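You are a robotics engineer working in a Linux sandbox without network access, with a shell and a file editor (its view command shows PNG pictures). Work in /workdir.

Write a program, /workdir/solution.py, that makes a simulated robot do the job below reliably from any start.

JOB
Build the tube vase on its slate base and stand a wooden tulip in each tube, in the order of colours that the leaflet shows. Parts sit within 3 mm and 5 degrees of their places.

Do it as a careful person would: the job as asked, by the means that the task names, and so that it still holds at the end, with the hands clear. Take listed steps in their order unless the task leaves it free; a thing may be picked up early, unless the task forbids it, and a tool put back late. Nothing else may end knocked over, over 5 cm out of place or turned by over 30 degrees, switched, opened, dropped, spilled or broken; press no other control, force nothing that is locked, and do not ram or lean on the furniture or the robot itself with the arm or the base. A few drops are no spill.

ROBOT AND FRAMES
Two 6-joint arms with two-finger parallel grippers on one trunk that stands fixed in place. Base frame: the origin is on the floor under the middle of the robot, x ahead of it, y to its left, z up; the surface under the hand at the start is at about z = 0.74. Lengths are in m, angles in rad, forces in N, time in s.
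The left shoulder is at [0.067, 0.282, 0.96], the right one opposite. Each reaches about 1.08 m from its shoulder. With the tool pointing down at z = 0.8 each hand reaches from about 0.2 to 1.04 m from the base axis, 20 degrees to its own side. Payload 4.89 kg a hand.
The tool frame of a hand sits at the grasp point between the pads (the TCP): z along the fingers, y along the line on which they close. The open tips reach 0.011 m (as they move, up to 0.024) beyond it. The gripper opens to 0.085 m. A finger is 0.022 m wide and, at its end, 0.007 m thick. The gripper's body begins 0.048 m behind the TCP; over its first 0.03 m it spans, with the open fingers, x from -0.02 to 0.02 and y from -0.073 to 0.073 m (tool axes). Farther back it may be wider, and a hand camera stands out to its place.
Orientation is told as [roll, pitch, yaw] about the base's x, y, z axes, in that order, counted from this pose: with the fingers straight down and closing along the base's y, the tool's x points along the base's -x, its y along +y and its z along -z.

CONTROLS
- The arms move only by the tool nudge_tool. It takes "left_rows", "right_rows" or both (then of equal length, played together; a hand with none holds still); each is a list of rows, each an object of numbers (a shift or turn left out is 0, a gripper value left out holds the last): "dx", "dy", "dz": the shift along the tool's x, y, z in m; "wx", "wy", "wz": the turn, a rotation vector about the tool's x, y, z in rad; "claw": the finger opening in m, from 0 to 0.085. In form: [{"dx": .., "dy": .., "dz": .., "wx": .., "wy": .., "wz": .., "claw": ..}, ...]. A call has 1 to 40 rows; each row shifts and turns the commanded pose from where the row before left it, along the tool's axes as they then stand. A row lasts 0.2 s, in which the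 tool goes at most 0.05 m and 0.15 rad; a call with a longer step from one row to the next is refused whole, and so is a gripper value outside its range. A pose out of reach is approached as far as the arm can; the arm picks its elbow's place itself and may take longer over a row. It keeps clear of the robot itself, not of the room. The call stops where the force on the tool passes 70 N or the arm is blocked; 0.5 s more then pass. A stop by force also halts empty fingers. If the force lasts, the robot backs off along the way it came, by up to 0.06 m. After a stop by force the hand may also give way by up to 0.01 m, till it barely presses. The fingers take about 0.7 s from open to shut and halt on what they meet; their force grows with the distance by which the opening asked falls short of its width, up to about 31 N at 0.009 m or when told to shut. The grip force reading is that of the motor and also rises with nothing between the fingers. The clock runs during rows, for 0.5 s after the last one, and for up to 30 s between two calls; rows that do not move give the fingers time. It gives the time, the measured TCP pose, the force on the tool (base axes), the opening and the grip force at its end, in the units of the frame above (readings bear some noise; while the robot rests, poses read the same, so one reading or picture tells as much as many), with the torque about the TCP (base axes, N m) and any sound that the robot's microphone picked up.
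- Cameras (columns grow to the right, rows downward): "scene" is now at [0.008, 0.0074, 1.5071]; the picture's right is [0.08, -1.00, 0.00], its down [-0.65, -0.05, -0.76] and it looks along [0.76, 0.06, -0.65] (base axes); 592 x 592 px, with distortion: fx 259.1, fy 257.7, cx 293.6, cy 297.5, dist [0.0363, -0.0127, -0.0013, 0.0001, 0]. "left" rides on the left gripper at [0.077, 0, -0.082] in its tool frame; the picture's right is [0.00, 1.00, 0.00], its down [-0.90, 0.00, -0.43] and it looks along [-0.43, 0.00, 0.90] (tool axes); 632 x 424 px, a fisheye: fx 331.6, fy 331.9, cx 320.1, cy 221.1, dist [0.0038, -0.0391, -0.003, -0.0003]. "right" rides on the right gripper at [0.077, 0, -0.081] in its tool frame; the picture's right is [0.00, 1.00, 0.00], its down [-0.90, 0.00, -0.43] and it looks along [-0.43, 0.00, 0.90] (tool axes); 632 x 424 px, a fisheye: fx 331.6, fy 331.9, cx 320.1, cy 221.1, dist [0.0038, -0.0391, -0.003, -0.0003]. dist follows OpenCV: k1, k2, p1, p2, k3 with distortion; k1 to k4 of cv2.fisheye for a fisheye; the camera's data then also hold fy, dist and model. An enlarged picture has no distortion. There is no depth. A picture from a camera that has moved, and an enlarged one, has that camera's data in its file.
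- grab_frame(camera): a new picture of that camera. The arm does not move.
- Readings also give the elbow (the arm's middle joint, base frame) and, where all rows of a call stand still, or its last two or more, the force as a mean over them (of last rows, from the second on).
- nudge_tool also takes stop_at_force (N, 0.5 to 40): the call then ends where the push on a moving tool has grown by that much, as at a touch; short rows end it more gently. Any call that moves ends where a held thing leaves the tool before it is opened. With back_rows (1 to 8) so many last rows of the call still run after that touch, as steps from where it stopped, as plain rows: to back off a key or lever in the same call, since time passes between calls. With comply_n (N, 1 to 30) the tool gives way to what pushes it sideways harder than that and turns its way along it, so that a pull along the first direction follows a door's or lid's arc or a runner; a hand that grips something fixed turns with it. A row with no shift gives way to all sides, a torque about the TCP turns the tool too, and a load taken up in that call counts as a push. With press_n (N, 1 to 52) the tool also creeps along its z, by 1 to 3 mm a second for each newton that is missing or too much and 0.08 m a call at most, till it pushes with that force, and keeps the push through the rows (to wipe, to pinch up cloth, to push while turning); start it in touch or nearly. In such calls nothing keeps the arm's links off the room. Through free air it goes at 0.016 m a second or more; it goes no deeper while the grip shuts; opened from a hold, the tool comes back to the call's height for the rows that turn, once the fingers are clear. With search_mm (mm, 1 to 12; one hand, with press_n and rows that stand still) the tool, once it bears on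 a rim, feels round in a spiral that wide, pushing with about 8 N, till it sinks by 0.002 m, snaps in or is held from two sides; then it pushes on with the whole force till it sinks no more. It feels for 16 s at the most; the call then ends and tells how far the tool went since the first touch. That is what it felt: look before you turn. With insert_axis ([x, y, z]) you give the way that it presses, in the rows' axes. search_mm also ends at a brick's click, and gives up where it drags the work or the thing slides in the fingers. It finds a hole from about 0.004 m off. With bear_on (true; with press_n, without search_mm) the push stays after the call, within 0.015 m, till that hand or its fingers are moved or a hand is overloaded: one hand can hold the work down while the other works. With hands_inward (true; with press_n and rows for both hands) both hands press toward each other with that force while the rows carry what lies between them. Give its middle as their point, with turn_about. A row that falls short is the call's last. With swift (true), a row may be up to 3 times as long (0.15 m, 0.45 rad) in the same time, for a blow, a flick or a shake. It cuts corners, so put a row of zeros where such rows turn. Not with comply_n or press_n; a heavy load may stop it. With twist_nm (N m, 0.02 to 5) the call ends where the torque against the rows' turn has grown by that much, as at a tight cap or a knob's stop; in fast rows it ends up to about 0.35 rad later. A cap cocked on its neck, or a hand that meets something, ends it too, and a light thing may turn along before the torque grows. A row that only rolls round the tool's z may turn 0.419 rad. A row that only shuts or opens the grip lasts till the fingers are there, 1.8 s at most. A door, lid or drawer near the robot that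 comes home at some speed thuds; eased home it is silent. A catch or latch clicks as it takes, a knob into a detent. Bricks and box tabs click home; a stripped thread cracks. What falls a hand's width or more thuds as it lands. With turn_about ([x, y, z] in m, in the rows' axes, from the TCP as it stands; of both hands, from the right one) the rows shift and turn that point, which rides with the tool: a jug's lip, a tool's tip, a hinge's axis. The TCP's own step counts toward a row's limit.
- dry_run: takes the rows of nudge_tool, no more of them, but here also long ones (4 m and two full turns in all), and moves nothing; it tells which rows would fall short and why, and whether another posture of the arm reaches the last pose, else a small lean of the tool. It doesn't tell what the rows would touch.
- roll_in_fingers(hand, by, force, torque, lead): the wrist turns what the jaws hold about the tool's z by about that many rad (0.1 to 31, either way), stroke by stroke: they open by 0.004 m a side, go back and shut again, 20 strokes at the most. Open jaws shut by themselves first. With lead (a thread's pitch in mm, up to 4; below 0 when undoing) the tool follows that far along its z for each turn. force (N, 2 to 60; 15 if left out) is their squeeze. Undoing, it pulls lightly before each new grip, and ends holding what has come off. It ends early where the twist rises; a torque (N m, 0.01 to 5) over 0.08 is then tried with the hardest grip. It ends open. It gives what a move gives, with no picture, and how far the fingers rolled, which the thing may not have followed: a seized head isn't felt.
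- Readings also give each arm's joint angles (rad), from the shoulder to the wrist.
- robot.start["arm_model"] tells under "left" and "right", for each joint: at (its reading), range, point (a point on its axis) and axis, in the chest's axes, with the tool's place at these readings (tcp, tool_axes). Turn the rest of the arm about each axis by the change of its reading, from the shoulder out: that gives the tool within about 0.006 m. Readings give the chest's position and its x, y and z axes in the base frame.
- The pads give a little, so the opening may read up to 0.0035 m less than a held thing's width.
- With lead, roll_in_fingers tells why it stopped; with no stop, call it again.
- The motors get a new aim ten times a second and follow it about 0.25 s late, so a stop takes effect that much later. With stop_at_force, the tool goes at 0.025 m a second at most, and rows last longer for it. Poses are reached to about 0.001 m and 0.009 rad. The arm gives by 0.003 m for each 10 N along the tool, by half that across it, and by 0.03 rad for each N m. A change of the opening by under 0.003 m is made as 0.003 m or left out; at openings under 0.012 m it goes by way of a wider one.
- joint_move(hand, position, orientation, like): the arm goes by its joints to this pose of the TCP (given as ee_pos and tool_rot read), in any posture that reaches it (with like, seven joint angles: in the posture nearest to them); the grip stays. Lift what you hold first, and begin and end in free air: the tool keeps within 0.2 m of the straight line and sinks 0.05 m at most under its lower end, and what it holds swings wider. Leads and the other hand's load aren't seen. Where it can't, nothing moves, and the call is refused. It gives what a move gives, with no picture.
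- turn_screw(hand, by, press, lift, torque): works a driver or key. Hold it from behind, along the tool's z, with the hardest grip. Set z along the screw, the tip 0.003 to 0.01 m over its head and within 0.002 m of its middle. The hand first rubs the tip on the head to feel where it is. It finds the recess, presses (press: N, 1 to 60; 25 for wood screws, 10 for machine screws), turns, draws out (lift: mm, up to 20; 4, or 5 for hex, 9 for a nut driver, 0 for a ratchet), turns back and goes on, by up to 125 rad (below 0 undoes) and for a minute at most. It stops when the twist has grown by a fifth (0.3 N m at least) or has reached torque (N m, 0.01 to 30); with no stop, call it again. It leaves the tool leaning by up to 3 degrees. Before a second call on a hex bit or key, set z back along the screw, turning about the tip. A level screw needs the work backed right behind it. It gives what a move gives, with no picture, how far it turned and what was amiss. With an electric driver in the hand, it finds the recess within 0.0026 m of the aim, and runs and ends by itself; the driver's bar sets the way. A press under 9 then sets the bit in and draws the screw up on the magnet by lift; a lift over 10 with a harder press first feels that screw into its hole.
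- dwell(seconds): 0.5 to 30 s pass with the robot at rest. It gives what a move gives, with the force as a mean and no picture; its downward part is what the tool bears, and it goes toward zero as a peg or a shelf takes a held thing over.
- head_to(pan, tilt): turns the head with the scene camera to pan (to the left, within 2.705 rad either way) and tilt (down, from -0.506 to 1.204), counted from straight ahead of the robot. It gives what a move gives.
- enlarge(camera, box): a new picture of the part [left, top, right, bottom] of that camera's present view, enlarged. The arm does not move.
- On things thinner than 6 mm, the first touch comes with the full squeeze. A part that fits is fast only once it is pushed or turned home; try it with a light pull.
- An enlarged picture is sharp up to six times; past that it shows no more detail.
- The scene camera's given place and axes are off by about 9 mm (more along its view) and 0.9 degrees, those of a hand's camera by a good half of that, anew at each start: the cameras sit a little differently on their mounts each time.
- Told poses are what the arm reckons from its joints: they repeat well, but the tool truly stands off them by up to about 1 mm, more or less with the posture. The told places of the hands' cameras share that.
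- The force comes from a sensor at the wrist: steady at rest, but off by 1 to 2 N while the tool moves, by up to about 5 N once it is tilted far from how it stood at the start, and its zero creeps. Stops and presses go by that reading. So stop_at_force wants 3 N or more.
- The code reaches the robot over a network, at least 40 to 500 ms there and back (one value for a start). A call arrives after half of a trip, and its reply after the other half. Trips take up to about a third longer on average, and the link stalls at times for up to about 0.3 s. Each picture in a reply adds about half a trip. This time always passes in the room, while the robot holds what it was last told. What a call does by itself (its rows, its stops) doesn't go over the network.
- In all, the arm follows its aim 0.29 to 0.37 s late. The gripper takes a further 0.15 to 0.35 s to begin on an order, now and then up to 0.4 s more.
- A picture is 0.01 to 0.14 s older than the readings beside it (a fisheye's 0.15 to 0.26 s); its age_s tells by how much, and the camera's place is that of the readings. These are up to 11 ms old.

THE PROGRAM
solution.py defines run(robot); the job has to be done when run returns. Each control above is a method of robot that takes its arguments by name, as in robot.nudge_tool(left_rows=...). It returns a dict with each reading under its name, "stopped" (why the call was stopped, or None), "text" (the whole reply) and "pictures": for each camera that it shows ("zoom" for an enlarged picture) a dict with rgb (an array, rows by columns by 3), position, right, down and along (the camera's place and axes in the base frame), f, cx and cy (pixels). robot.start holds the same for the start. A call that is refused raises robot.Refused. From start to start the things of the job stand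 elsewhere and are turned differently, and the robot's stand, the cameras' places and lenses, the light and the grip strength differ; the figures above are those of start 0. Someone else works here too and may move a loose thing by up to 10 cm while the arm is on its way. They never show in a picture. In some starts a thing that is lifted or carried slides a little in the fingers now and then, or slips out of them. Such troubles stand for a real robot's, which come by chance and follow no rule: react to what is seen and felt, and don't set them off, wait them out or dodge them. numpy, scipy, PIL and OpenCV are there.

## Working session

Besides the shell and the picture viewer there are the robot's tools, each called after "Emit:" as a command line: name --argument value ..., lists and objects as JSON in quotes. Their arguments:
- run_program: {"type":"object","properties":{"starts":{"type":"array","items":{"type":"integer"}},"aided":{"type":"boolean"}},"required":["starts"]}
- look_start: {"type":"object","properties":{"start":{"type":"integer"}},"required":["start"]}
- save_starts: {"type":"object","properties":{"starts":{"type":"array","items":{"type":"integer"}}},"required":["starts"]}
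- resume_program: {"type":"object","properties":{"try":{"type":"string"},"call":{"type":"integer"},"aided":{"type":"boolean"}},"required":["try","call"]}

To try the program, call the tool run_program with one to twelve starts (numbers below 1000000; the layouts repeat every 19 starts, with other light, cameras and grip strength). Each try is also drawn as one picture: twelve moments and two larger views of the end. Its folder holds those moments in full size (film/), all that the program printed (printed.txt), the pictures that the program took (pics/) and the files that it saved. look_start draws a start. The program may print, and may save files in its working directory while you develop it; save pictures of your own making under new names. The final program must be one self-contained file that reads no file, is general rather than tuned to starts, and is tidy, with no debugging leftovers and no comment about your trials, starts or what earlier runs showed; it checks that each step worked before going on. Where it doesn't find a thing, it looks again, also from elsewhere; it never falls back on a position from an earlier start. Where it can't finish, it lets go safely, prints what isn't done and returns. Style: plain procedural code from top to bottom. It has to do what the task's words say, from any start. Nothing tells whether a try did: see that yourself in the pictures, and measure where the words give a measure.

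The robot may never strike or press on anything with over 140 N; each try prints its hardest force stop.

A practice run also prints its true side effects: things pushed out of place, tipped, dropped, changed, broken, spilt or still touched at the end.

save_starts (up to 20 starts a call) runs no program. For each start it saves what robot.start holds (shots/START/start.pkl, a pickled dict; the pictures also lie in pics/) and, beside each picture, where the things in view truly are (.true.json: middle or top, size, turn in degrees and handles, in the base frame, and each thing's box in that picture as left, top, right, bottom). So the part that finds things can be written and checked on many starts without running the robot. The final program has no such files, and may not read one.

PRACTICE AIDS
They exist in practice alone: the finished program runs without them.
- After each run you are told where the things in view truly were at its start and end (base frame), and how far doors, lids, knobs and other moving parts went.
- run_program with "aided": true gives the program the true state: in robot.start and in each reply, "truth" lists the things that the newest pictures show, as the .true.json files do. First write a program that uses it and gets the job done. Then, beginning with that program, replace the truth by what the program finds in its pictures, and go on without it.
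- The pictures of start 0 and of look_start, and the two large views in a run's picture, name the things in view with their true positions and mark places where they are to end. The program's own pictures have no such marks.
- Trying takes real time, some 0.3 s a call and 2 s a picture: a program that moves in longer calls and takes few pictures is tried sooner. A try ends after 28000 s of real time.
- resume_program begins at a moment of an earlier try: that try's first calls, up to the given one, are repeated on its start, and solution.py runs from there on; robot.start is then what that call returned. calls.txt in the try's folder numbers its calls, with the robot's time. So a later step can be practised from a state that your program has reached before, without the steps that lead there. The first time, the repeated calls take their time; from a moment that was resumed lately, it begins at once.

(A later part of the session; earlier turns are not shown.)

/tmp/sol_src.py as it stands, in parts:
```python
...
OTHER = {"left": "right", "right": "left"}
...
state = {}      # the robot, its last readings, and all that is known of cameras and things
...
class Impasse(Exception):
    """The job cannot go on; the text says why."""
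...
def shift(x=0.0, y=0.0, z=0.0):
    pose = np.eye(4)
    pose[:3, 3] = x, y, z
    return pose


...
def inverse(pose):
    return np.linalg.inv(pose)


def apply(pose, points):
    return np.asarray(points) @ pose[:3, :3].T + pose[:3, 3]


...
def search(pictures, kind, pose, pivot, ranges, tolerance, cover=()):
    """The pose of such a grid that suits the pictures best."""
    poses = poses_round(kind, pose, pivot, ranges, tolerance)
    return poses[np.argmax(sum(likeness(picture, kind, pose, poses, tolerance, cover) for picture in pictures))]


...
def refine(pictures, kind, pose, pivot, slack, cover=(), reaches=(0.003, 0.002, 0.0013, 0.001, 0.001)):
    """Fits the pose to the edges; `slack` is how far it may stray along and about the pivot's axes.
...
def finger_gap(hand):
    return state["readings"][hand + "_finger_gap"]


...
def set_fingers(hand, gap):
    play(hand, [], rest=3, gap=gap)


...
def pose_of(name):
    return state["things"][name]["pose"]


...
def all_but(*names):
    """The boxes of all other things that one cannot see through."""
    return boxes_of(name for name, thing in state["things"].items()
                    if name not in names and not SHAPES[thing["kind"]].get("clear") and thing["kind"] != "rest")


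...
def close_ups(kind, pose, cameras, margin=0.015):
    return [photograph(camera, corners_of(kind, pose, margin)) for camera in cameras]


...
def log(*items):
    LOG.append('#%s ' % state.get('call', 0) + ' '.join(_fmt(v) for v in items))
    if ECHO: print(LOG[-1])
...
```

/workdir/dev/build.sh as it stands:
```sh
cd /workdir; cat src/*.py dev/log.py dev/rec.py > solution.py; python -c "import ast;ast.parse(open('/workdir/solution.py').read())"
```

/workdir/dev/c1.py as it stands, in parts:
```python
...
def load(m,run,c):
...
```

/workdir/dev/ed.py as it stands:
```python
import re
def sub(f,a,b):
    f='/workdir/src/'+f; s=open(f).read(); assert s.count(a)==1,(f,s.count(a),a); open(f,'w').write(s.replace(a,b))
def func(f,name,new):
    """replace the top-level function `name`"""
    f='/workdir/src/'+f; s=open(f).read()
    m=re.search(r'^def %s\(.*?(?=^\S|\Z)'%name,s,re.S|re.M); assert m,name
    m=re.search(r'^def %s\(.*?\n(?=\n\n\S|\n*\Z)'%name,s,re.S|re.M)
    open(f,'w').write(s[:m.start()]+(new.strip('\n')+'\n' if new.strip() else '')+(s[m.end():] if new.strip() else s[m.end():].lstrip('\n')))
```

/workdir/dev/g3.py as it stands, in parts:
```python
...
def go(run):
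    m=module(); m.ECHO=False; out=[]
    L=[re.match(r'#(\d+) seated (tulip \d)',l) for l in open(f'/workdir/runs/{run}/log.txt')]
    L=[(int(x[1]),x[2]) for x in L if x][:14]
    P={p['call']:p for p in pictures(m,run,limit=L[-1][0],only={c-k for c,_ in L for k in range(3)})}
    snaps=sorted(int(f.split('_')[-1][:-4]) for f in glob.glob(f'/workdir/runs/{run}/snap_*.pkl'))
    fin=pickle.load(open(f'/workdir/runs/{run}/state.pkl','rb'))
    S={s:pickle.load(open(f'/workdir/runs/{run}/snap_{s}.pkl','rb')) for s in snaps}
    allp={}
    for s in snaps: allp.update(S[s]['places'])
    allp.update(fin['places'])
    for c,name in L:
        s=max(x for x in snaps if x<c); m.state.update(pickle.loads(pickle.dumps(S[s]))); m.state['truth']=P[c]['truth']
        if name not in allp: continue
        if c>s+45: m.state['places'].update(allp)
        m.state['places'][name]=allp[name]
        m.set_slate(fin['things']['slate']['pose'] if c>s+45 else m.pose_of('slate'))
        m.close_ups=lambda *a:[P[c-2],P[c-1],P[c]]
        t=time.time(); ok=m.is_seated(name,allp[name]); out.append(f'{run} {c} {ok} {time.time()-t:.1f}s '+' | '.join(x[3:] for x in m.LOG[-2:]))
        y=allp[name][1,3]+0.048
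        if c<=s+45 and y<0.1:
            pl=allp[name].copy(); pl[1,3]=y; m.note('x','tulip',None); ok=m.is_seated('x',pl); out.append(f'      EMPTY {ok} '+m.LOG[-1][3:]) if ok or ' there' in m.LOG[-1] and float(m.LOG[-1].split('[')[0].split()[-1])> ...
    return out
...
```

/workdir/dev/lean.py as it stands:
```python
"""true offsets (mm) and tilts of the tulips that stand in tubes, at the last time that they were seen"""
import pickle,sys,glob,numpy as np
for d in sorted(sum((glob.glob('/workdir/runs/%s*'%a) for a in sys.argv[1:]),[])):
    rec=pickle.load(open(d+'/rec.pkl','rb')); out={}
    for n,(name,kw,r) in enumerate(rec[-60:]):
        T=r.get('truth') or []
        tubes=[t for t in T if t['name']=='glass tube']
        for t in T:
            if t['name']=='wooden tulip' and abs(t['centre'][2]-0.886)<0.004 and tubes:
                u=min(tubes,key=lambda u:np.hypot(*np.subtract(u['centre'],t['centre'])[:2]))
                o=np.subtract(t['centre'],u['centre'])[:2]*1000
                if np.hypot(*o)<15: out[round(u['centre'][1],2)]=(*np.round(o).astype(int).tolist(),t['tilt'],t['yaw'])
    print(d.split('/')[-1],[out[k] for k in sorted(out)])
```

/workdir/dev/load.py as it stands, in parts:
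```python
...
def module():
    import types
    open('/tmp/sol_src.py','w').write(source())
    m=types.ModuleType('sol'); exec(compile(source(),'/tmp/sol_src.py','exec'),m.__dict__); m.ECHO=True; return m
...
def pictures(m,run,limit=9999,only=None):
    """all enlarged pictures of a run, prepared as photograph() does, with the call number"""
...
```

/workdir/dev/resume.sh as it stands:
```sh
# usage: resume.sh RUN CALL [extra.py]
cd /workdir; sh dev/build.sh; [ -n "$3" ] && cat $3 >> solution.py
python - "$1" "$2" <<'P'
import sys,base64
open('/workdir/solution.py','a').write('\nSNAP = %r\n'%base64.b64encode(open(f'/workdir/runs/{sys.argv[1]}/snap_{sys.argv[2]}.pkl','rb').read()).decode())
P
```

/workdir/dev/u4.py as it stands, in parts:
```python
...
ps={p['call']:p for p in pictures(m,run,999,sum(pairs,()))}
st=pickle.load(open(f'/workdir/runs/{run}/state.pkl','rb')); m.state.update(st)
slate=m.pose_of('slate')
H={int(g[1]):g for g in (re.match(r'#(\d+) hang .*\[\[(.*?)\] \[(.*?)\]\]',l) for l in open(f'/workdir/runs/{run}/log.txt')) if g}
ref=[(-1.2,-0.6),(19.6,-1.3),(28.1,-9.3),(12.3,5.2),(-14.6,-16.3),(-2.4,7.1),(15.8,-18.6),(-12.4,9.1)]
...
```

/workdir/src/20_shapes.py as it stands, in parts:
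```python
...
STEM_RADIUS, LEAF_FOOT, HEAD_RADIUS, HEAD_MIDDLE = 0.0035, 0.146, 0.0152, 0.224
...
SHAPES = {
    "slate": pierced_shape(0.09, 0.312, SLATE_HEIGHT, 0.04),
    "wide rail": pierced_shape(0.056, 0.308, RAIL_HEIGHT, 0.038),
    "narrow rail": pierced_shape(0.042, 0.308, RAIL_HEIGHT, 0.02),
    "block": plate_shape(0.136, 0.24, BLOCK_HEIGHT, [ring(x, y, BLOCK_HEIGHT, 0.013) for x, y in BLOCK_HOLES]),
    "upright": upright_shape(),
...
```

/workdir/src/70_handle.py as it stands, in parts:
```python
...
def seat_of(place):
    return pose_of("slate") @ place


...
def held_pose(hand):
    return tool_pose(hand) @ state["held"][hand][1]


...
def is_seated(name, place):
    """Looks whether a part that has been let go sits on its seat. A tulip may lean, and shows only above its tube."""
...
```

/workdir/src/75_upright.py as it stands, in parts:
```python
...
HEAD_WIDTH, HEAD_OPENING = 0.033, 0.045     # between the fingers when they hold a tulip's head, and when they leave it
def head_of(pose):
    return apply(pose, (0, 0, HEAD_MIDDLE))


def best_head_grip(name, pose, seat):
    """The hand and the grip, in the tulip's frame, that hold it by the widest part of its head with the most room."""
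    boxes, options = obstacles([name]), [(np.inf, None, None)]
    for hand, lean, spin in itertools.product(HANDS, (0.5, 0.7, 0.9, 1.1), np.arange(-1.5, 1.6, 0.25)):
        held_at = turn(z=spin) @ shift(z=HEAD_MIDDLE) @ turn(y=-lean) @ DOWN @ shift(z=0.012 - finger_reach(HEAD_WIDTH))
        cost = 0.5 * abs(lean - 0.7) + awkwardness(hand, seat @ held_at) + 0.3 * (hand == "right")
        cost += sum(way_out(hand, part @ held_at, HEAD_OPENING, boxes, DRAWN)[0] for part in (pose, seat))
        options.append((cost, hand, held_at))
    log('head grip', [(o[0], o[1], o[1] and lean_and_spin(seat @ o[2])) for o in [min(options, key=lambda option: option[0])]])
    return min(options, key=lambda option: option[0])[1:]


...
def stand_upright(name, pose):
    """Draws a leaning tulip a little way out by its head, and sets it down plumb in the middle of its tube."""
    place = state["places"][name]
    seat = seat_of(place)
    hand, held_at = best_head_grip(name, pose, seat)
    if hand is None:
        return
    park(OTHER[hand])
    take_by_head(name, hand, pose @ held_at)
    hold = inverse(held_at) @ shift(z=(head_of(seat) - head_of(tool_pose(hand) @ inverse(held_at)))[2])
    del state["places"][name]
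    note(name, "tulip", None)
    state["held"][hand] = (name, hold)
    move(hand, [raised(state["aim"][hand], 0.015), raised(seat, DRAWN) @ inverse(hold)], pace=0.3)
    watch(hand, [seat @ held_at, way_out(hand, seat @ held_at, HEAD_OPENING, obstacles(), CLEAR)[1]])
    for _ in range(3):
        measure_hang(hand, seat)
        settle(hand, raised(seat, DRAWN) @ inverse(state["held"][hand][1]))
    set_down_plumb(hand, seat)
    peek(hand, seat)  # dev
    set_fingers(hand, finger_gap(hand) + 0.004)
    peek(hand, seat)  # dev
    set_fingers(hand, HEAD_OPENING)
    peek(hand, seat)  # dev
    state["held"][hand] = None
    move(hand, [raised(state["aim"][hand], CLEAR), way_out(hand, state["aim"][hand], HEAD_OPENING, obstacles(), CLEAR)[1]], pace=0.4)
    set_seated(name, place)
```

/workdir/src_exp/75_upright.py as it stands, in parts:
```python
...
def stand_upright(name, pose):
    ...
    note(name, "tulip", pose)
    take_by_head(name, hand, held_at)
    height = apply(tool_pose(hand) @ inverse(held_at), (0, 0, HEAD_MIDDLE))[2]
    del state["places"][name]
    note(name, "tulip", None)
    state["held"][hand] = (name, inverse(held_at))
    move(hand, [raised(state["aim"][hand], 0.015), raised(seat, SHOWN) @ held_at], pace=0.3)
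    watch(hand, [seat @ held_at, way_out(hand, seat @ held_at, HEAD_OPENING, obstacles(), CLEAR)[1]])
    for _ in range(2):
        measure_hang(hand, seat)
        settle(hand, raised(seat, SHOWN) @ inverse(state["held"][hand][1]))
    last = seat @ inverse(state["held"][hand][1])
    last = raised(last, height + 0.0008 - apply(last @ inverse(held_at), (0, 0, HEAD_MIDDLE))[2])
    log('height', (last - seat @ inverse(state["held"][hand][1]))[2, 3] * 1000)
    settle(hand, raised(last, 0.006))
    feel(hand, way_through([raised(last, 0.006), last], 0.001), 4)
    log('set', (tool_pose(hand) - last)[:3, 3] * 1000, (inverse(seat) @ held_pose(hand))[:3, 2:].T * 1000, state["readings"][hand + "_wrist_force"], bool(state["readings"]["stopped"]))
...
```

```bash
cd /workdir; python - <<'P'
import glob,re,numpy as np,json,os
print(os.listdir('runs/045_start143'))
P
OMP_NUM_THREADS=1 timeout 500 python dev/lean.py 040 03 2>&1 | cut -c1-220
```

```text
['state.pkl', 'log.txt', 'film', 'snap_133.pkl', 'calls.txt', 'solution.py', 'snap_1.pkl', 'rec.pkl', 'printed.txt', 'pics', 'film.png']
030_start107 [(4, -3, 4, -89.0)]
031_start107 [(-3, -4, 4, -92.0)]
032_start107 [(0, 4, 4, -96.0), (-1, 3, 4, -94.0), (2, 4, 4, -94.0), (-3, -3, 3, -67.0), (-2, -4, 4, -108.0)]
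033_start107 [(-1, 4, 4, -82.0), (4, -3, 4, -67.0), (1, 4, 4, -119.0), (-4, -2, 4, -44.0), (4, 1, 4, -113.0)]
034_start107 [(-2, 3, 4, -82.0), (-1, 4, 4, -94.0)]
035_start107 []
036_start107 []
037_start129 [(2, 3, 4, -88.0), (0, 4, 4, -105.0), (3, 3, 4, -124.0), (-4, 1, 3, -62.0), (-5, 0, 4, -108.0)]
037_start130 [(0, 4, 3, -77.0), (-1, 4, 4, -105.0), (3, 3, 5, -128.0), (0, 4, 4, -92.0), (1, 3, 3, -106.0)]
037_start131 [(-2, 4, 3, -94.0), (4, 2, 4, -104.0), (-5, -2, 3, -125.0), (-4, -1, 3, -74.0), (-3, -5, 2, -109.0)]
037_start132 [(1, 3, 3, -100.0), (3, 2, 4, -102.0), (5, -3, 3, -38.0), (-3, 2, 3, -67.0), (0, -5, 3, -78.0)]
037_start133 [(0, 4, 4, -84.0), (-2, 3, 4, -103.0), (4, 3, 3, -123.0), (1, 4, 4, -85.0), (2, 3, 4, -115.0)]
037_start134 [(1, 3, 4, -99.0), (2, 3, 3, -117.0), (4, 1, 4, -142.0), (1, 3, 4, -102.0), (3, 3, 4, -119.0)]
037_start135 [(-5, 0, 3, -94.0), (0, 4, 4, -107.0), (3, 3, 5, -137.0), (0, 2, 0, -66.0), (-1, -5, 4, -109.0)]
037_start136 []
037_start137 [(-2, 4, 3, -87.0), (2, 3, 4, -105.0), (4, 2, 4, -129.0), (-3, -4, 4, -76.0), (3, 3, 4, -118.0)]
037_start138 [(2, 4, 4, -95.0), (-4, 0, 4, -94.0), (1, 3, 4, -115.0), (6, -5, 3, -55.0), (2, 4, 4, -55.0), (-3, -4, 5, -111.0)]
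038_start136 [(3, 3, 3, -74.0), (-4, 1, 4, -95.0), (3, 4, 4, -105.0), (3, 4, 2, -46.0), (-4, 0, 3, -47.0)]
039_start136 []
040_start139 [(0, 4, 4, -88.0), (3, 3, 4, -101.0), (-1, 4, 4, -121.0), (1, 4, 4, -105.0), (-4, 1, 4, -106.0)]
040_start140 [(0, 4, 5, -69.0), (-5, -1, 4, -102.0), (3, 3, 4, -121.0), (0, 4, 4, -88.0), (2, 3, 4, -103.0)]
040_start141 [(2, 3, 4, -94.0), (2, 3, 4, -106.0), (3, 1, 4, -124.0), (0, 3, 4, -93.0), (1, 4, 3, -109.0)]
040_start142 [(-1, 4, 4, -93.0), (0, 3, 3, -94.0), (1, 4, 4, -109.0), (0, 4, 4, -93.0), (1, 4, 4, -112.0)]
040_start143 [(-2, 3, 4, -82.0), (-1, 4, 4, -97.0), (1, 4, 4, -123.0), (-4, 1, 3, -72.0), (1, 3, 4, -110.0)]
040_start144 [(1, 3, 3, -81.0), (3, 2, 4, -106.0), (3, 2, 5, -131.0), (-1, 4, 4, -78.0), (3, 3, 4, -108.0)]
040_start145 [(1, 4, 4, -96.0), (2, 3, 2, -97.0), (3, 3, 4, -120.0), (-4, -3, 3, -65.0), (1, 3, 4, -112.0)]
040_start146 [(2, 4, 4, -87.0), (2, 3, 4, -105.0), (3, 2, 5, -126.0), (1, 3, 4, -62.0), (-4, -2, 4, -107.0)]
040_start147 [(3, 3, 4, -106.0), (-3, 3, 4, -104.0), (-4, -4, 3, -119.0), (3, 3, 3, -72.0), (3, 2, 4, -108.0)]
040_start148 [(-2, -5, 2, -83.0), (0, 3, 3, -103.0), (4, 1, 4, -127.0), (1, -5, 3, -64.0), (1, 4, 4, -108.0)]
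```

```bash
cd /workdir; cat > /tmp/e.py <<'P'
from ed import *
sub('75_upright.py','''(0.5, 0.7, 0.9, 1.1), np''','''(0.0, 0.15, 0.3, 0.5, 0.7, 0.9, 1.1), np''')
sub('75_upright.py','''0.5 * abs(lean - 0.7)''','''VAR["w"] * abs(lean - VAR["lean"])''')
sub('75_upright.py','''    peek(hand, seat)  # dev
    set_fingers(hand, finger_gap(hand) + 0.004)
    peek(hand, seat)  # dev
    set_fingers(hand, HEAD_OPENING)
''','''    width = finger_gap(hand)
    for more in VAR["steps"]:
        set_fingers(hand, width + more)
        log('ease', more, finger_gap(hand), state["readings"][hand + "_grip_force"], state["readings"][hand + "_wrist_force"], (inverse(seat) @ held_pose(hand))[:3, 2:].T * 1000)
    set_fingers(hand, HEAD_OPENING)
''')
sub('75_upright.py','for _ in range(3):','for _ in range(2):')
P
cd dev; PYTHONPATH=. python /tmp/e.py
cat > x7.py <<'P'

def peek(hand, seat):
    state["readings"] = state["robot"].dwell(seconds=1.0)
    ps = close_ups("stem", seat @ shift(z=0.03), [OTHER[hand]], 0.015)
    off = inverse(seat) @ held_pose(hand)
    ts = [t for t in state['truth'] if t['name'] == 'wooden tulip']
    t = min(ts, key=lambda t: np.linalg.norm(apply(seat, (0, 0, .1245)) - t['centre']))
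    log('peek', finger_gap(hand), off[:3, 2:].T * 1000, state["readings"][hand + "_wrist_force"], t['centre'], t['tilt'], t['yaw'])
VAR = {}
VARS = [dict(w=0.5, lean=0.7, steps=(-0.0062, -0.0031, 0.0, 0.0031)), dict(w=3, lean=0.0, steps=(-0.0062, -0.0031, 0.0, 0.0031)),
        dict(w=3, lean=0.0, steps=()), dict(w=0.5, lean=0.7, steps=(-0.0072, -0.0041, -0.001, 0.0021)),
        dict(w=3, lean=0.0, steps=(-0.0072, -0.0041, -0.001, 0.0021)), dict(w=0.5, lean=0.7, steps=(-0.0057, -0.0026, 0.0005, 0.0036))]
_assemble = assemble
def assemble(hand, place):
    name = state["held"][hand][0]
    _assemble(hand, place)
    for v in VARS:
        VAR.update(v); log('VARIANT', str(v))
        stand_upright(name, state["last seen"][name])
        is_seated(name, place)
        log('RESULT', apply(inverse(seat_of(place)) @ state["last seen"][name], (0, 0, HEAD_MIDDLE)) * 1000)
    raise Impasse("test over")
P
cd ..; sh dev/resume.sh 040_start143 421 dev/x7.py
```

```text
(no output)
```

Emit:
resume_program --try "040_start143" --call 421 --aided true

```text
start 143: the program ran to its end; ended at 1124 s after 274 calls; force stops 0; side effects: none; picture: runs/046_start143/film.png
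truly, at the start (base frame, m): slate base middle [0.793, 0.011, 0.752], turned -96.0 degrees; oak upright middle [0.733, -0.255, 0.822], turned -90.0 degrees; oak upright middle [0.733, -0.335, 0.822], turned -90.0 degrees; wide rail middle [0.601, -0.044, 0.746], turned -86.0 degrees; narrow rail middle [0.692, 0.007, 0.746], turned -91.0 degrees; glass tube middle [0.908, -0.362, 0.809], turned 52.0 degrees; wooden tulip middle [0.747, 0.322, 0.77], turned -88.0 degrees; glass tube middle [0.892, -0.064, 0.809], turned 2.0 degrees; wooden tulip middle [0.75, 0.222, 0.77], turned -88.0 degrees; glass tube middle [0.885, -0.277, 0.809], turned -21.0 degrees; wooden tulip middle [0.743, 0.422, 0.77], turned -88.0 degrees; glass tube middle [0.922, -0.153, 0.809], turned 84.0 degrees; wooden tulip middle [0.749, 0.272, 0.77], turned -88.0 degrees; glass tube middle [0.561, -0.258, 0.809], turned -95.0 degrees; wooden tulip middle [0.745, 0.372, 0.77], turned -88.0 degrees; tulip rest middle [0.744, 0.323, 0.756], turned -88.0 degrees
truly, at the end (base frame, m): slate base middle [0.793, 0.011, 0.752], turned -96.0 degrees; oak upright middle [0.78, -0.122, 0.814], turned -96.0 degrees; oak upright middle [0.807, 0.145, 0.814], turned -96.0 degrees; wide rail middle [0.794, 0.012, 0.806], turned -96.0 degrees; narrow rail middle [0.794, 0.012, 0.866], turned -96.0 degrees; glass tube middle [0.799, 0.06, 0.827], turned 107.0 degrees; wooden tulip middle [0.747, 0.322, 0.77], turned -88.0 degrees; glass tube middle [0.784, -0.084, 0.827], turned 43.0 degrees; wooden tulip middle [0.75, 0.222, 0.77], turned -88.0 degrees; glass tube middle [0.794, 0.011, 0.827], turned 20.0 degrees; wooden tulip middle [0.743, 0.422, 0.77], turned -88.0 degrees; glass tube middle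 [0.803, 0.108, 0.827], turned 138.0 degrees; wooden tulip middle [0.749, 0.272, 0.77], turned -88.0 degrees; glass tube middle [0.789, -0.036, 0.827], turned -116.0 degrees; wooden tulip middle [0.789, -0.087, 0.886], turned -95.0 degrees; tube block middle [0.765, -0.315, 0.756], turned -90.0 degrees
Stopped: test over.
Not done: the second tulip from the right, the third tulip from the right, the fourth tulip from the right, the fifth tulip from the right.
```

```bash
cd /workdir; grep "seated\|head g\|hang\|peek\|set \|RESULT\|TROUBLE\|VARIANT\|ease\|Error" runs/046_start143/log.txt | cut -c1-200
```

```text
#43 seated tulip 5 [0.7699 -5.575 1.828] 3.996 E(-0.9 1.6 1.6 tilt 4)
#43 VARIANT {'w': 0.5, 'lean': 0.7, 'steps': (-0.0062, -0.0031, 0.0, 0.0031)}
#43 head grip ((7.221e-06 left ([-0.3932 -0.5785 0] -0.5969)))
#51 head gap 0.0324 25 [0.8 -0.4 0.1] [0.6648 0.2196 -0.3993]
#55 hang [0.2679 0.1112 0.002 8.719 -9.017 0.0109] 0.926 [[-9.513 -4.093 999.9] [2.989 0.9882 59.78]] E(0.2 1.9 -0.2 tilt 1)
#61 hang [-0.0509 0.1044 0.004 -0.3988 1.134 0.0081] 0.9275 [[7.16 6.213 1000] [-1.884 -0.533 60.51]] E(0.4 1.9 -0.4 tilt 1)
#70 set [[-1.613 -3.927 1000] [0.3328 0.309 0.4276]] [0.3 0 1.8] False
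#71 ease -0.0062 0.0324 24.4 [0.1 0 2.5] [[-3.372 -2.977 1000] [0.7344 0.1865 0.4428]]
#72 ease -0.0031 0.0324 7.3 [0.2 0 3.2] [[-5.132 -2.026 1000] [0.7379 0.0252 0.3586]]
#73 ease 0 0.0327 0 [0 0.1 -0.3] [[-3.73 -3.656 1000] [0.4164 0.4167 -0.5565]]
#74 ease 0.0031 0.0356 0.1 [-0.2 0.4 -0.2] [[-3.73 -3.656 1000] [0.4164 0.4167 -0.5565]]
#77 peek 0.0448 [[-3.73 -3.656 1000] [0.4164 0.4167 -0.5565]] [0.1 0.3 -0.3] [0.788 -0.088 0.886] 3 -95
#81 seated tulip 5 [3.816 -0.4862 1.172] 1.967 E(1.6 2.3 1.2 tilt 3)
#81 RESULT [9.008 -6.157 225]
#81 VARIANT {'w': 3, 'lean': 0.0, 'steps': (-0.0062, -0.0031, 0.0, 0.0031)}
#81 head grip ((0.7662 right ([0.0591 -0.1375 0] 0.4031)))
#89 head gap 0.0324 25 [0.7 0.3 0.5] [0.4054 -0.4762 0.9478]
#93 hang [-0.9231 0.3246 0.0005 9.628 7.322 -0.018] 0.993 [[13.86 -7.811 999.9] [-3.947 2.195 60.03]] E(-0.8 2.0 0.1 tilt 1)
#99 hang [-0.1355 0.288 0.0001 1.785 -0.8269 0.0021] 0.991 [[3.566 7.795 1000] [-1.033 -1.385 60.1]] E(-0.3 2.2 0.2 tilt 1)
#108 set [[-5.878 -4.123 1000] [1.367 1.141 0.0186]] [1.1 0.6 2.2] False
#113 set [[-6.567 3.378 1000] [1.746 -1.824 0.0101]] [1 0.7 1.5] False
#118 set [[1.688 -3.371 1000] [-0.0306 1.001 0.0094]] [0.8 1 0.6] False
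#119 ease -0.0062 0.0324 24.7 [0.9 0.9 0.8] [[1.688 -3.371 1000] [-0.1302 0.9911 0.0093]]
#120 ease -0.0031 0.0324 9.5 [0.9 0.9 0.6] [[1.688 -3.371 1000] [-0.0306 1.001 -0.0906]]
#121 ease 0 0.0324 1 [0.7 0.7 0.9] [[1.688 -3.371 1000] [-0.0306 1.001 -0.0906]]
#122 ease 0.0031 0.0356 0.1 [1 1 0.6] [[1.688 -3.371 1000] [-0.0306 1.001 0.0094]]
#125 peek 0.0456 [[1.688 -3.371 1000] [-0.0306 1.001 0.0094]] [0.7 0.9 0.5] [0.78 -0.086 0.886] 2 -95
#129 seated tulip 5 [-5.76 0.4986 0.8907] 1.509 E(-3.4 2.5 0.9 tilt 2)
#129 RESULT [-7.031 -5.261 224.8]
#129 VARIANT {'w': 3, 'lean': 0.0, 'steps': ()}
#129 head grip ((0.7501 right ([0.0591 -0.1375 0] 0.4031)))
#137 head gap 0.0324 24.4 [1.2 1.1 1.4] [0.2088 -0.1474 0.407]
#141 hang [-0.3093 0.7858 0.0015 -5.111 -27.78 -0.0248] 0.9672 [[-26.55 6.311 999.6] [5.846 -1.094 59.95]] E(-0.2 3.0 -0.0 tilt 1)
#144 hang [0.1478 -0.1533 0.0064 -1.288 -0.8341 -0.0087] 0.9783 [[1.002 -0.6312 1000] [-0.2675 -0.2659 60.06]] E(-0.8 2.2 0.1 tilt 1)
#153 set [[0.1228 -1.108 1000] [-0.2268 -0.1868 0.0617]] [1.1 0.9 2.3] False
#156 peek 0.0448 [[0.1228 -1.108 1000] [-0.1365 -0.0778 -0.8383]] [1 0.9 0.5] [0.782 -0.089 0.886] 2 -95
#160 seated tulip 5 [-9.072 -5.179 1.939] 1.58 E(-5.1 1.8 2.0 tilt 2)
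#160 RESULT [-3.286 -7.34 225.9]
#160 VARIANT {'w': 0.5, 'lean': 0.7, 'steps': (-0.0072, -0.0041, -0.001, 0.0021)}
#160 head grip ((7.221e-06 left ([-0.3932 -0.5785 0] -0.5969)))
#168 head gap 0.0324 25.1 [0.5 -0.1 -0.9] [0.3071 0.0769 -0.1971]
#172 hang [2.592 -0.7519 -0.0056 28.5 -18.63 -0.0378] 0.9473 [[-13.05 -25.47 999.6] [5.672 5.056 59.4]] E(0.6 2.1 0.4 tilt 1)
#178 hang [-0.1959 -0.384 0.0092 -0.0746 -0.4728 -0.0069] 0.9491 [[0.3351 1.122 1000] [-0.6191 -0.1409 60.21]] E(-0.2 2.6 -0.7 tilt 0)
#187 set [[-1.796 1.342 1000] [0.4133 -0.1529 0.0285]] [0.2 -0.2 2.1] False
#188 ease -0.0072 0.0324 25 [0.1 -0.3 2.4] [[-1.796 1.342 1000] [0.4036 -0.0534 0.0284]]
#189 ease -0.0041 0.0324 11.1 [0.2 0.2 2.5] [[4.068 1.78 1000] [-1.043 -0.0486 -0.0183]]
#190 ease -0.001 0.0324 1.1 [0.3 -0.6 -0.3] [[5.838 0.9254 1000] [-1.508 0.2287 -0.5366]]
#191 ease 0.0021 0.0351 0.1 [0.2 -0.5 0] [[5.838 0.9254 1000] [-1.498 0.1291 -0.6366]]
#194 peek 0.0451 [[5.838 0.9254 1000] [-1.508 0.2287 -0.5366]] [0.4 -0.6 -0.1] [0.789 -0.087 0.886] 3 -96
#198 seated tulip 5 [1.244 2.588 0.8984] 3.013 E(0.2 3.2 0.8 tilt 3)
#198 RESULT [10.02 -5.26 224.6]
#198 VARIANT {'w': 3, 'lean': 0.0, 'steps': (-0.0072, -0.0041, -0.001, 0.0021)}
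#198 head grip ((0.7934 right ([0.0591 -0.1375 0] 0.4031)))
#206 head gap 0.0324 24.6 [1.5 0.7 0.5] [-0.7586 0.1565 0.1925]
#210 hang [-0.3378 0.643 0.0036 -16.53 -0.6523 -0.0065] 0.9702 [[-4.691 14.85 999.9] [0.1925 -2.187 60.05]] E(-0.1 2.3 -0.9 tilt 1)
#216 hang [0.0327 0.0296 0.0001 0.9812 -2.558 -0.002] 0.9836 [[-4.145 -0.1922 1000] [1.127 0.7842 59.95]] E(0.0 2.3 0.0 tilt 0)
#225 set [[3.013 -0.7988 1000] [-0.7602 0.1857 -0.062]] [1.2 1.1 0.7] False
#226 ease -0.0072 0.0324 24.8 [1.1 1 0.3] [[3.013 -0.7988 1000] [-0.7602 0.1857 -0.062]]
#227 ease -0.0041 0.0324 10.6 [1.3 1 0.3] [[3.013 -0.7988 1000] [-0.7602 0.1857 -0.162]]
#228 ease -0.001 0.0324 1.8 [0.9 1.1 0.3] [[3.013 -0.7988 1000] [-0.7602 0.1857 -0.062]]
#229 ease 0.0021 0.0351 0.1 [1.2 1.2 0.5] [[3.013 -0.7988 1000] [-0.7602 0.1857 -0.162]]
#232 peek 0.0451 [[3.013 -0.7988 1000] [-0.7602 0.1857 -0.062]] [1.1 1.1 0.5] [0.789 -0.082 0.886] 3 -96
#236 seated tulip 5 [2.43 -2.282 2.203] 2.472 E(0.2 1.9 2.1 tilt 3)
#236 RESULT [8.444 5.277 226]
#236 VARIANT {'w': 0.5, 'lean': 0.7, 'steps': (-0.0057, -0.0026, 0.0005, 0.0036)}
#236 head grip ((7.221e-06 left ([-0.3932 -0.5785 0] -0.5969)))
#244 head gap 0.0324 25.3 [-0.5 0 0.2] [-0.8317 0.3749 1.017]
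#248 hang [2.992 -1.366 0.0263 8.31 29.96 -0.063] 0.9533 [[29.38 -8.223 999.5] [-4.248 0.967 60.19]] E(-0.3 2.6 0.2 tilt 2)
#254 hang [1.814 -0.9353 -0.0023 7.971 14.38 0.0051] 0.9049 [[15 -2.1 999.9] [-1.63 -0.1805 60.36]] E(0.5 2.1 0.4 tilt 1)
#263 set [[3.741 -1.74 1000] [-0.4781 1.098 0.1732]] [0.3 -0.1 0.7] False
#264 ease -0.0057 0.0324 15.6 [-0.1 0 2.3] [[3.025 -3.022 1000] [-0.5101 1.496 0.1739]]
#265 ease -0.0026 0.0324 5.6 [0.1 -0.3 2.6] [[1.637 -1.405 1000] [-0.496 1.178 0.0983]]
#266 ease 0.0005 0.0332 0.1 [-0.3 -0.4 -0.5] [[1.637 -1.405 1000] [-0.4958 1.178 -0.3017]]
#267 ease 0.0036 0.0359 0.1 [-0.1 -0.4 -0.3] [[1.637 -1.405 1000] [-0.5055 1.277 -0.3017]]
#270 peek 0.0451 [[1.637 -1.405 1000] [-0.3962 1.187 -0.5017]] [-0.1 -0.1 -0.6] [0.789 -0.087 0.886] 2 -95
#274 seated tulip 5 [3.405 1.101 1.568] 2.014 E(0.6 3.0 1.6 tilt 2)
#274 RESULT [8.945 -4.489 225.4]
```

View /workdir/runs/042_start158/film.png

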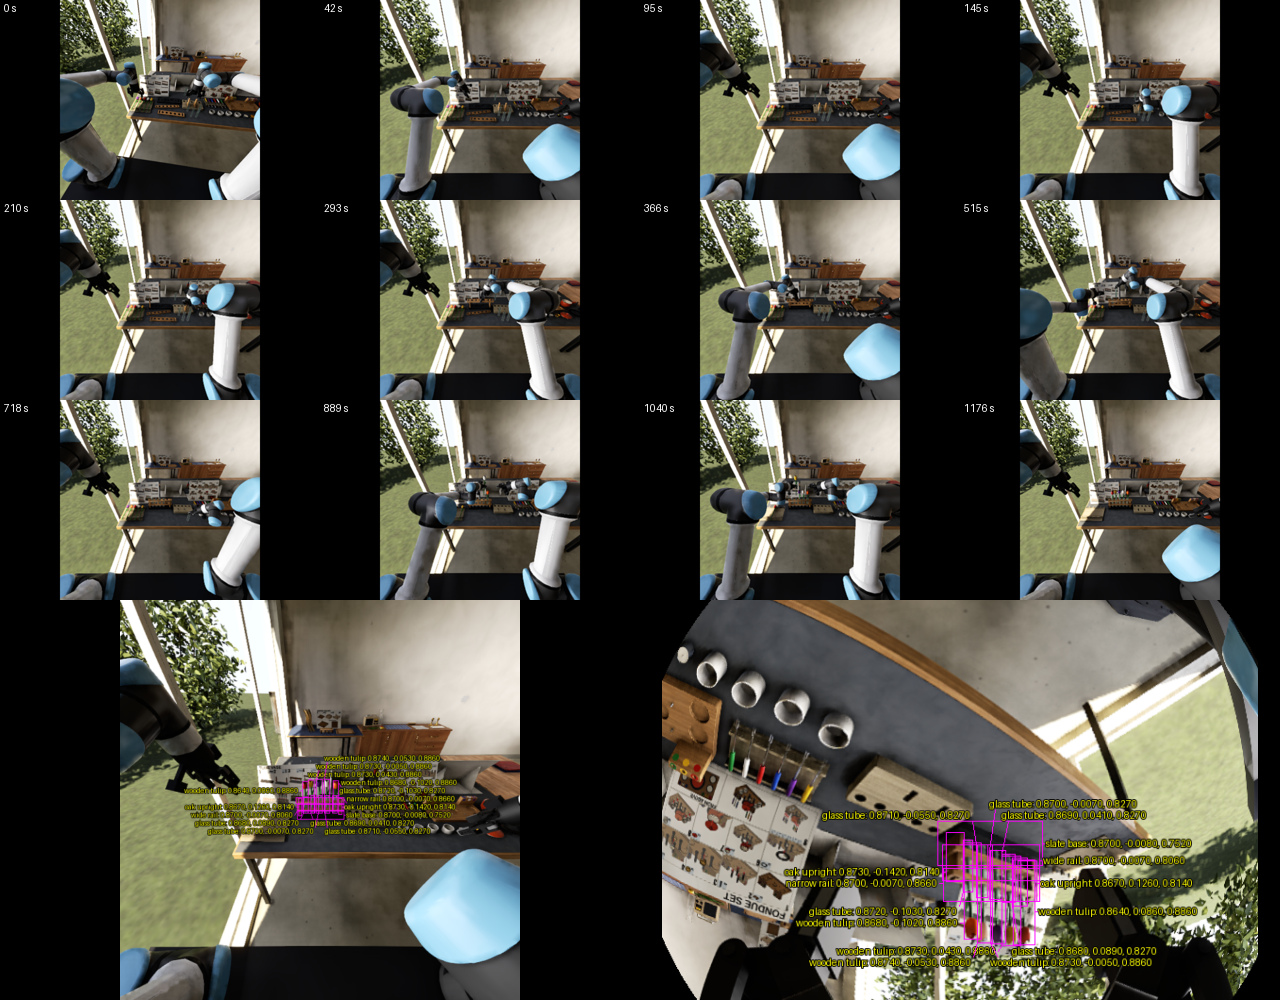

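```bash
cd /workdir; ls shots | head -3; ls shots/0 shots/0/pics 2>/dev/null; python - <<'P'
import json,glob
f=sorted(glob.glob('/workdir/shots/*/pics/*scene*.true.json'))[0]
d=json.load(open(f)); 
T=d if isinstance(d,list) else d.get('things',d)
for t in T:
    if 'tulip' in str(t.get('name')) or 'tube' in str(t.get('name')): print(t)
P
```

```text
0
1
10
shots/0:
pics
start.pkl

shots/0/pics:
000_left.json
000_left.png
000_left.true.json
000_right.json
000_right.png
000_right.true.json
000_scene.json
000_scene.png
000_scene.true.json
{'name': 'glass tube', 'centre': [0.928, -0.416, 0.809], 'size': [0.024, 0.024, 0.138], 'yaw': 147.0, 'tilt': 0, 'foot_top_z': [0.74, 0.878], 'box': [407, 270, 417, 298]}
{'name': 'wooden tulip', 'centre': [0.706, 0.317, 0.77], 'size': [0.034, 0.033, 0.249], 'yaw': -89.0, 'tilt': 90, 'foot_top_z': [0.75, 0.789], 'box': [224, 298, 243, 346]}
{'name': 'glass tube', 'centre': [0.567, -0.292, 0.809], 'size': [0.024, 0.024, 0.138], 'yaw': -15.0, 'tilt': 0, 'foot_top_z': [0.74, 0.878], 'box': [395, 335, 413, 367]}
{'name': 'wooden tulip', 'centre': [0.708, 0.217, 0.77], 'size': [0.034, 0.033, 0.249], 'yaw': -89.0, 'tilt': 90, 'foot_top_z': [0.75, 0.789], 'box': [252, 299, 266, 347]}
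{'name': 'glass tube', 'centre': [0.964, -0.171, 0.809], 'size': [0.024, 0.024, 0.138], 'yaw': 4.0, 'tilt': 0, 'foot_top_z': [0.74, 0.878], 'box': [349, 264, 359, 290]}
{'name': 'wooden tulip', 'centre': [0.704, 0.417, 0.77], 'size': [0.034, 0.033, 0.249], 'yaw': -89.0, 'tilt': 90, 'foot_top_z': [0.75, 0.789], 'box': [196, 297, 220, 345]}
{'name': 'glass tube', 'centre': [1.011, -0.11, 0.809], 'size': [0.024, 0.024, 0.138], 'yaw': 21.0, 'tilt': 0, 'foot_top_z': [0.74, 0.878], 'box': [336, 259, 344, 285]}
{'name': 'wooden tulip', 'centre': [0.707, 0.267, 0.77], 'size': [0.034, 0.033, 0.249], 'yaw': -89.0, 'tilt': 90, 'foot_top_z': [0.75, 0.789], 'box': [238, 298, 255, 347]}
{'name': 'glass tube', 'centre': [0.909, -0.313, 0.809], 'size': [0.024, 0.024, 0.138], 'yaw': 136.0, 'tilt': 0, 'foot_top_z': [0.74, 0.878], 'box': [383, 276, 395, 299]}
{'name': 'wooden tulip', 'centre': [0.705, 0.367, 0.77], 'size': [0.034, 0.033, 0.249], 'yaw': -89.0, 'tilt': 90, 'foot_top_z': [0.75, 0.789], 'box': [210, 298, 232, 346]}
{'name': 'tulip rest', 'centre': [0.704, 0.318, 0.756], 'size': [0.254, 0.224, 0.032], 'yaw': -89.0, 'tilt': 0, 'foot_top_z': [0.74, 0.772], 'box': [193, 302, 269, 350]}
```

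```bash
cd /workdir/dev; cat > u5.py <<'P'
import re,pickle,sys
from load import *
m=module(); m.ECHO=False
for run in sys.argv[1:]:
    L=[(int(g[1]),g[2]) for g in (re.match(r'#(\d+) seated (tulip \d)',l) for l in open(f'/workdir/runs/{run}/log.txt')) if g]
    ps={p['call']:p for p in pictures(m,run,999,[n-k for n,_ in L for k in range(3)])}
    st=pickle.load(open(f'/workdir/runs/{run}/state.pkl','rb')); m.state.update(st)
    slate=m.pose_of('slate')
    for n,name in L:
        P=[ps[n-k] for k in (2,1,0)]; seat=slate@st['places'][name]
        cover=m.all_but(*m.TULIPS)
        T=[t for t in P[-1]['truth'] if t['name']=='wooden tulip']; t=min(T,key=lambda t:np.linalg.norm(t['centre']-m.apply(seat,(0,0,.1245))))
        U=[t for t in P[-1]['truth'] if t['name']=='glass tube']; u=min(U,key=lambda t:np.linalg.norm(t['centre']-m.apply(seat,(0,0,.07))))
        pivot=seat@m.shift(z=m.TUBE_LENGTH); c2=cover+[(seat@m.shift(z=0.069),np.array([0.02,0.02,0.069]),0)]
        pose=m.search(P,'tulip',seat,pivot,(0.008,0.008,0.007,0.11,0.11,0),0.0014,c2)
        pose,_,_=m.refine(P,'tulip',pose,pivot,np.array([0.001,0.001,0.003,0.01,0.01,0.005]),c2)
        out=[]
        for cv in (cover,c2):
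            piv=pose@m.shift(z=0.17)
            q=m.search(P[1:],'stem',pose,piv,(0.003,0.003,0,0.06,0.06,0),0.0006,cv)
            q,share,_=m.refine(P[1:],'stem',q,piv,np.array([0.003,0.003,0,0.05,0.05,0]),cv,(0.001,0.0007,0.0005,0.0005))
            o=m.inverse(seat)@q
            out.append('foot %5.1f %5.1f rim %4.1f tilt %.1f sh %.2f'%(*o[:2,3]*1000,np.hypot(*m.apply(o,(0,0,.135))[:2])*1000,np.degrees(np.arccos(o[2,2])),share))
        print(n,'true',np.round(np.subtract(t['centre'],u['centre'])[:2]*1000),t['tilt'],'|',' | '.join(out))
P
OMP_NUM_THREADS=1 timeout 550 python u5.py 045_start143 046_start143
```

```text
43 true [-1.  4.] 4 | foot  -2.1  -3.5 rim  4.1 tilt 3.1 sh 0.76 | foot   0.2  -3.1 rim  4.0 tilt 3.0 sh 0.70
85 true [ 3. -4.] 3 | foot   3.1  -2.3 rim  7.3 tilt 1.4 sh 0.67 | foot   5.6  -3.7 rim  8.0 tilt 0.6 sh 0.71
133 true [ 5. -3.] 2 | foot   0.9  -1.4 rim  7.5 tilt 2.6 sh 0.76 | foot   1.2  -1.5 rim  7.5 tilt 2.5 sh 0.79
175 true [1. 4.] 4 | foot  -5.9  -2.5 rim  5.0 tilt 4.3 sh 0.72 | foot -11.3  -1.3 rim  5.2 tilt 5.4 sh 0.74
223 true [ 1. -6.] 2 | foot   1.2  -0.2 rim  5.3 tilt 1.9 sh 0.83 | foot   0.7   0.4 rim  5.1 tilt 2.2 sh 0.82
271 true [ 0. -5.] 2 | foot   0.3  -0.7 rim  5.8 tilt 2.1 sh 0.97 | foot   0.4   0.2 rim  5.7 tilt 2.5 sh 0.99
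43 true [-1.  4.] 4 | foot   1.9  -5.4 rim  3.8 tilt 4.0 sh 0.77 | foot   2.2  -5.3 rim  3.8 tilt 4.0 sh 0.79
81 true [ 3. -4.] 3 | foot   1.2   0.3 rim  8.6 tilt 3.3 sh 0.74 | foot   1.3   0.2 rim  8.6 tilt 3.2 sh 0.74
129 true [-4. -2.] 2 | foot  -3.1   2.4 rim  5.4 tilt 2.2 sh 0.80 | foot   4.2   7.7 rim  8.4 tilt 7.0 sh 0.66
160 true [-2. -5.] 2 | foot   0.1  -1.6 rim  5.4 tilt 1.7 sh 0.77 | foot   4.6   1.6 rim  8.7 tilt 5.6 sh 0.75
198 true [ 4. -3.] 3 | foot   0.6  -0.1 rim  8.0 tilt 3.2 sh 0.78 | foot   1.0  -0.3 rim  8.1 tilt 3.0 sh 0.82
236 true [4. 2.] 3 | foot  -1.3  -0.1 rim  5.8 tilt 3.0 sh 0.85 | foot  -1.6  -0.8 rim  5.7 tilt 3.1 sh 0.85
274 true [ 5. -3.] 2 | foot   1.3  -0.1 rim  7.8 tilt 2.8 sh 0.80 | foot   1.5  -0.3 rim  7.9 tilt 2.7 sh 0.81
```

```bash
cd /workdir/dev; python - <<'P'
s=open('u5.py').read()
a=s.index("        for cv in (cover,c2):"); b=s.index("            o=m.inverse(seat)@q")
s=s[:a]+'''        for PP,lo in ((P[1:],0.085),(P,0.085),(P,0.01)):
            m.SHAPES['stem']={'edges':np.zeros((0,6)),'profile':[((.004,lo),(.004,0.196),0.001)],'boxes':np.array([[0,0,0.14,0,0,0.056,.004]])}
            cv=cover; piv=pose@m.shift(z=0.224)
            q=m.search(PP,'stem',pose,piv,(0.004,0.004,0,0.06,0.06,0),0.0006,cv)
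            q,share,_=m.refine(PP,'stem',q,piv,np.array([0.003,0.003,0,0.05,0.05,0]),cv,(0.001,0.0007,0.0005,0.0005))
'''+s[b:]
s=s.replace("'foot %5.1f %5.1f rim %4.1f tilt %.1f sh %.2f'%(","'foot %5.1f %5.1f rim %4.1f tilt %.1f sh %.2f dh %.1f'%(").replace("share))\n        print","share,np.linalg.norm(m.head_of(q)-m.head_of(pose))*1000))\n        print")
open('u6.py','w').write(s)
P
OMP_NUM_THREADS=1 timeout 570 python u6.py 045_start143 046_start143
```

```text
43 true [-1.  4.] 4 | foot  -2.1  -3.6 rim  4.1 tilt 3.2 sh 0.74 dh 1.3 | foot  -1.9  -4.0 rim  4.1 tilt 3.3 sh 0.78 dh 1.4 | foot  -0.2  -4.0 rim  4.0 tilt 3.3 sh 0.78 dh 1.2
85 true [ 3. -4.] 3 | foot  -0.5  -0.3 rim  7.7 tilt 3.4 sh 0.76 dh 3.7 | foot  -0.4  -1.0 rim  7.8 tilt 3.2 sh 0.83 dh 3.6 | foot   0.9  -1.7 rim  7.9 tilt 2.6 sh 0.86 dh 2.9
133 true [ 5. -3.] 2 | foot   1.9  -2.0 rim  7.3 tilt 2.1 sh 0.72 dh 2.4 | foot   1.2  -2.1 rim  7.6 tilt 2.5 sh 0.83 dh 3.1 | foot   0.6  -3.0 rim  7.5 tilt 2.7 sh 0.85 dh 3.3
175 true [1. 4.] 4 | foot  -5.9  -2.5 rim  5.0 tilt 4.3 sh 0.73 dh 5.7 | foot   0.8  -4.6 rim  5.0 tilt 4.0 sh 0.79 dh 1.3 | foot   1.2  -4.7 rim  5.0 tilt 4.1 sh 0.82 dh 1.3
223 true [ 1. -6.] 2 | foot   1.0  -0.3 rim  5.3 tilt 1.9 sh 0.83 dh 1.2 | foot   2.3  -2.9 rim  7.0 tilt 1.4 sh 0.79 dh 1.9 | foot   1.1  -2.8 rim  7.0 tilt 1.7 sh 0.82 dh 2.5
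271 true [ 0. -5.] 2 | foot   0.3  -0.8 rim  5.8 tilt 2.1 sh 0.97 dh 1.4 | foot   0.3  -0.8 rim  5.8 tilt 2.1 sh 0.97 dh 1.4 | foot   0.3  -0.8 rim  5.8 tilt 2.1 sh 0.96 dh 1.4
43 true [-1.  4.] 4 | foot   2.0  -5.4 rim  3.8 tilt 4.0 sh 0.77 dh 0.1 | foot   2.2  -5.8 rim  3.8 tilt 4.2 sh 0.82 dh 0.3 | foot   2.3  -5.7 rim  3.9 tilt 4.2 sh 0.84 dh 0.3
81 true [ 3. -4.] 3 | foot   1.1   0.4 rim  8.5 tilt 3.3 sh 0.73 dh 2.9 | foot   1.4  -0.6 rim  8.6 tilt 3.0 sh 0.83 dh 2.7 | foot   1.1  -1.4 rim  8.7 tilt 3.0 sh 0.82 dh 2.8
129 true [-4. -2.] 2 | foot -10.8  11.3 rim 10.6 tilt 3.3 sh 0.79 dh 4.5 | foot  -0.2  -1.2 rim  5.2 tilt 1.8 sh 0.81 dh 0.9 | foot -10.8  -0.7 rim  7.6 tilt 2.1 sh 0.74 dh 2.9
160 true [-2. -5.] 2 | foot -12.7  12.5 rim  9.0 tilt 4.5 sh 0.74 dh 4.4 | foot   0.3  -2.4 rim  6.3 tilt 1.7 sh 0.85 dh 2.2 | foot   1.6  -2.8 rim  6.4 tilt 1.8 sh 0.88 dh 1.8
198 true [ 4. -3.] 3 | foot   0.6  -0.1 rim  8.0 tilt 3.2 sh 0.78 dh 1.8 | foot   0.7  -0.7 rim  8.1 tilt 3.0 sh 0.85 dh 1.8 | foot  -0.7  -1.7 rim  7.9 tilt 3.4 sh 0.81 dh 2.3
236 true [4. 2.] 3 | foot  -1.4  -0.1 rim  5.8 tilt 3.0 sh 0.85 dh 1.2 | foot  -1.9   0.4 rim  5.7 tilt 3.1 sh 0.78 dh 1.8 | foot   0.2  -2.0 rim  6.1 tilt 2.9 sh 0.81 dh 1.2
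274 true [ 5. -3.] 2 | foot   1.3  -0.1 rim  7.8 tilt 2.8 sh 0.79 dh 2.3 | foot   1.2  -0.7 rim  7.8 tilt 2.7 sh 0.84 dh 2.4 | foot   0.0  -1.6 rim  7.7 tilt 3.0 sh 0.80 dh 2.7
```

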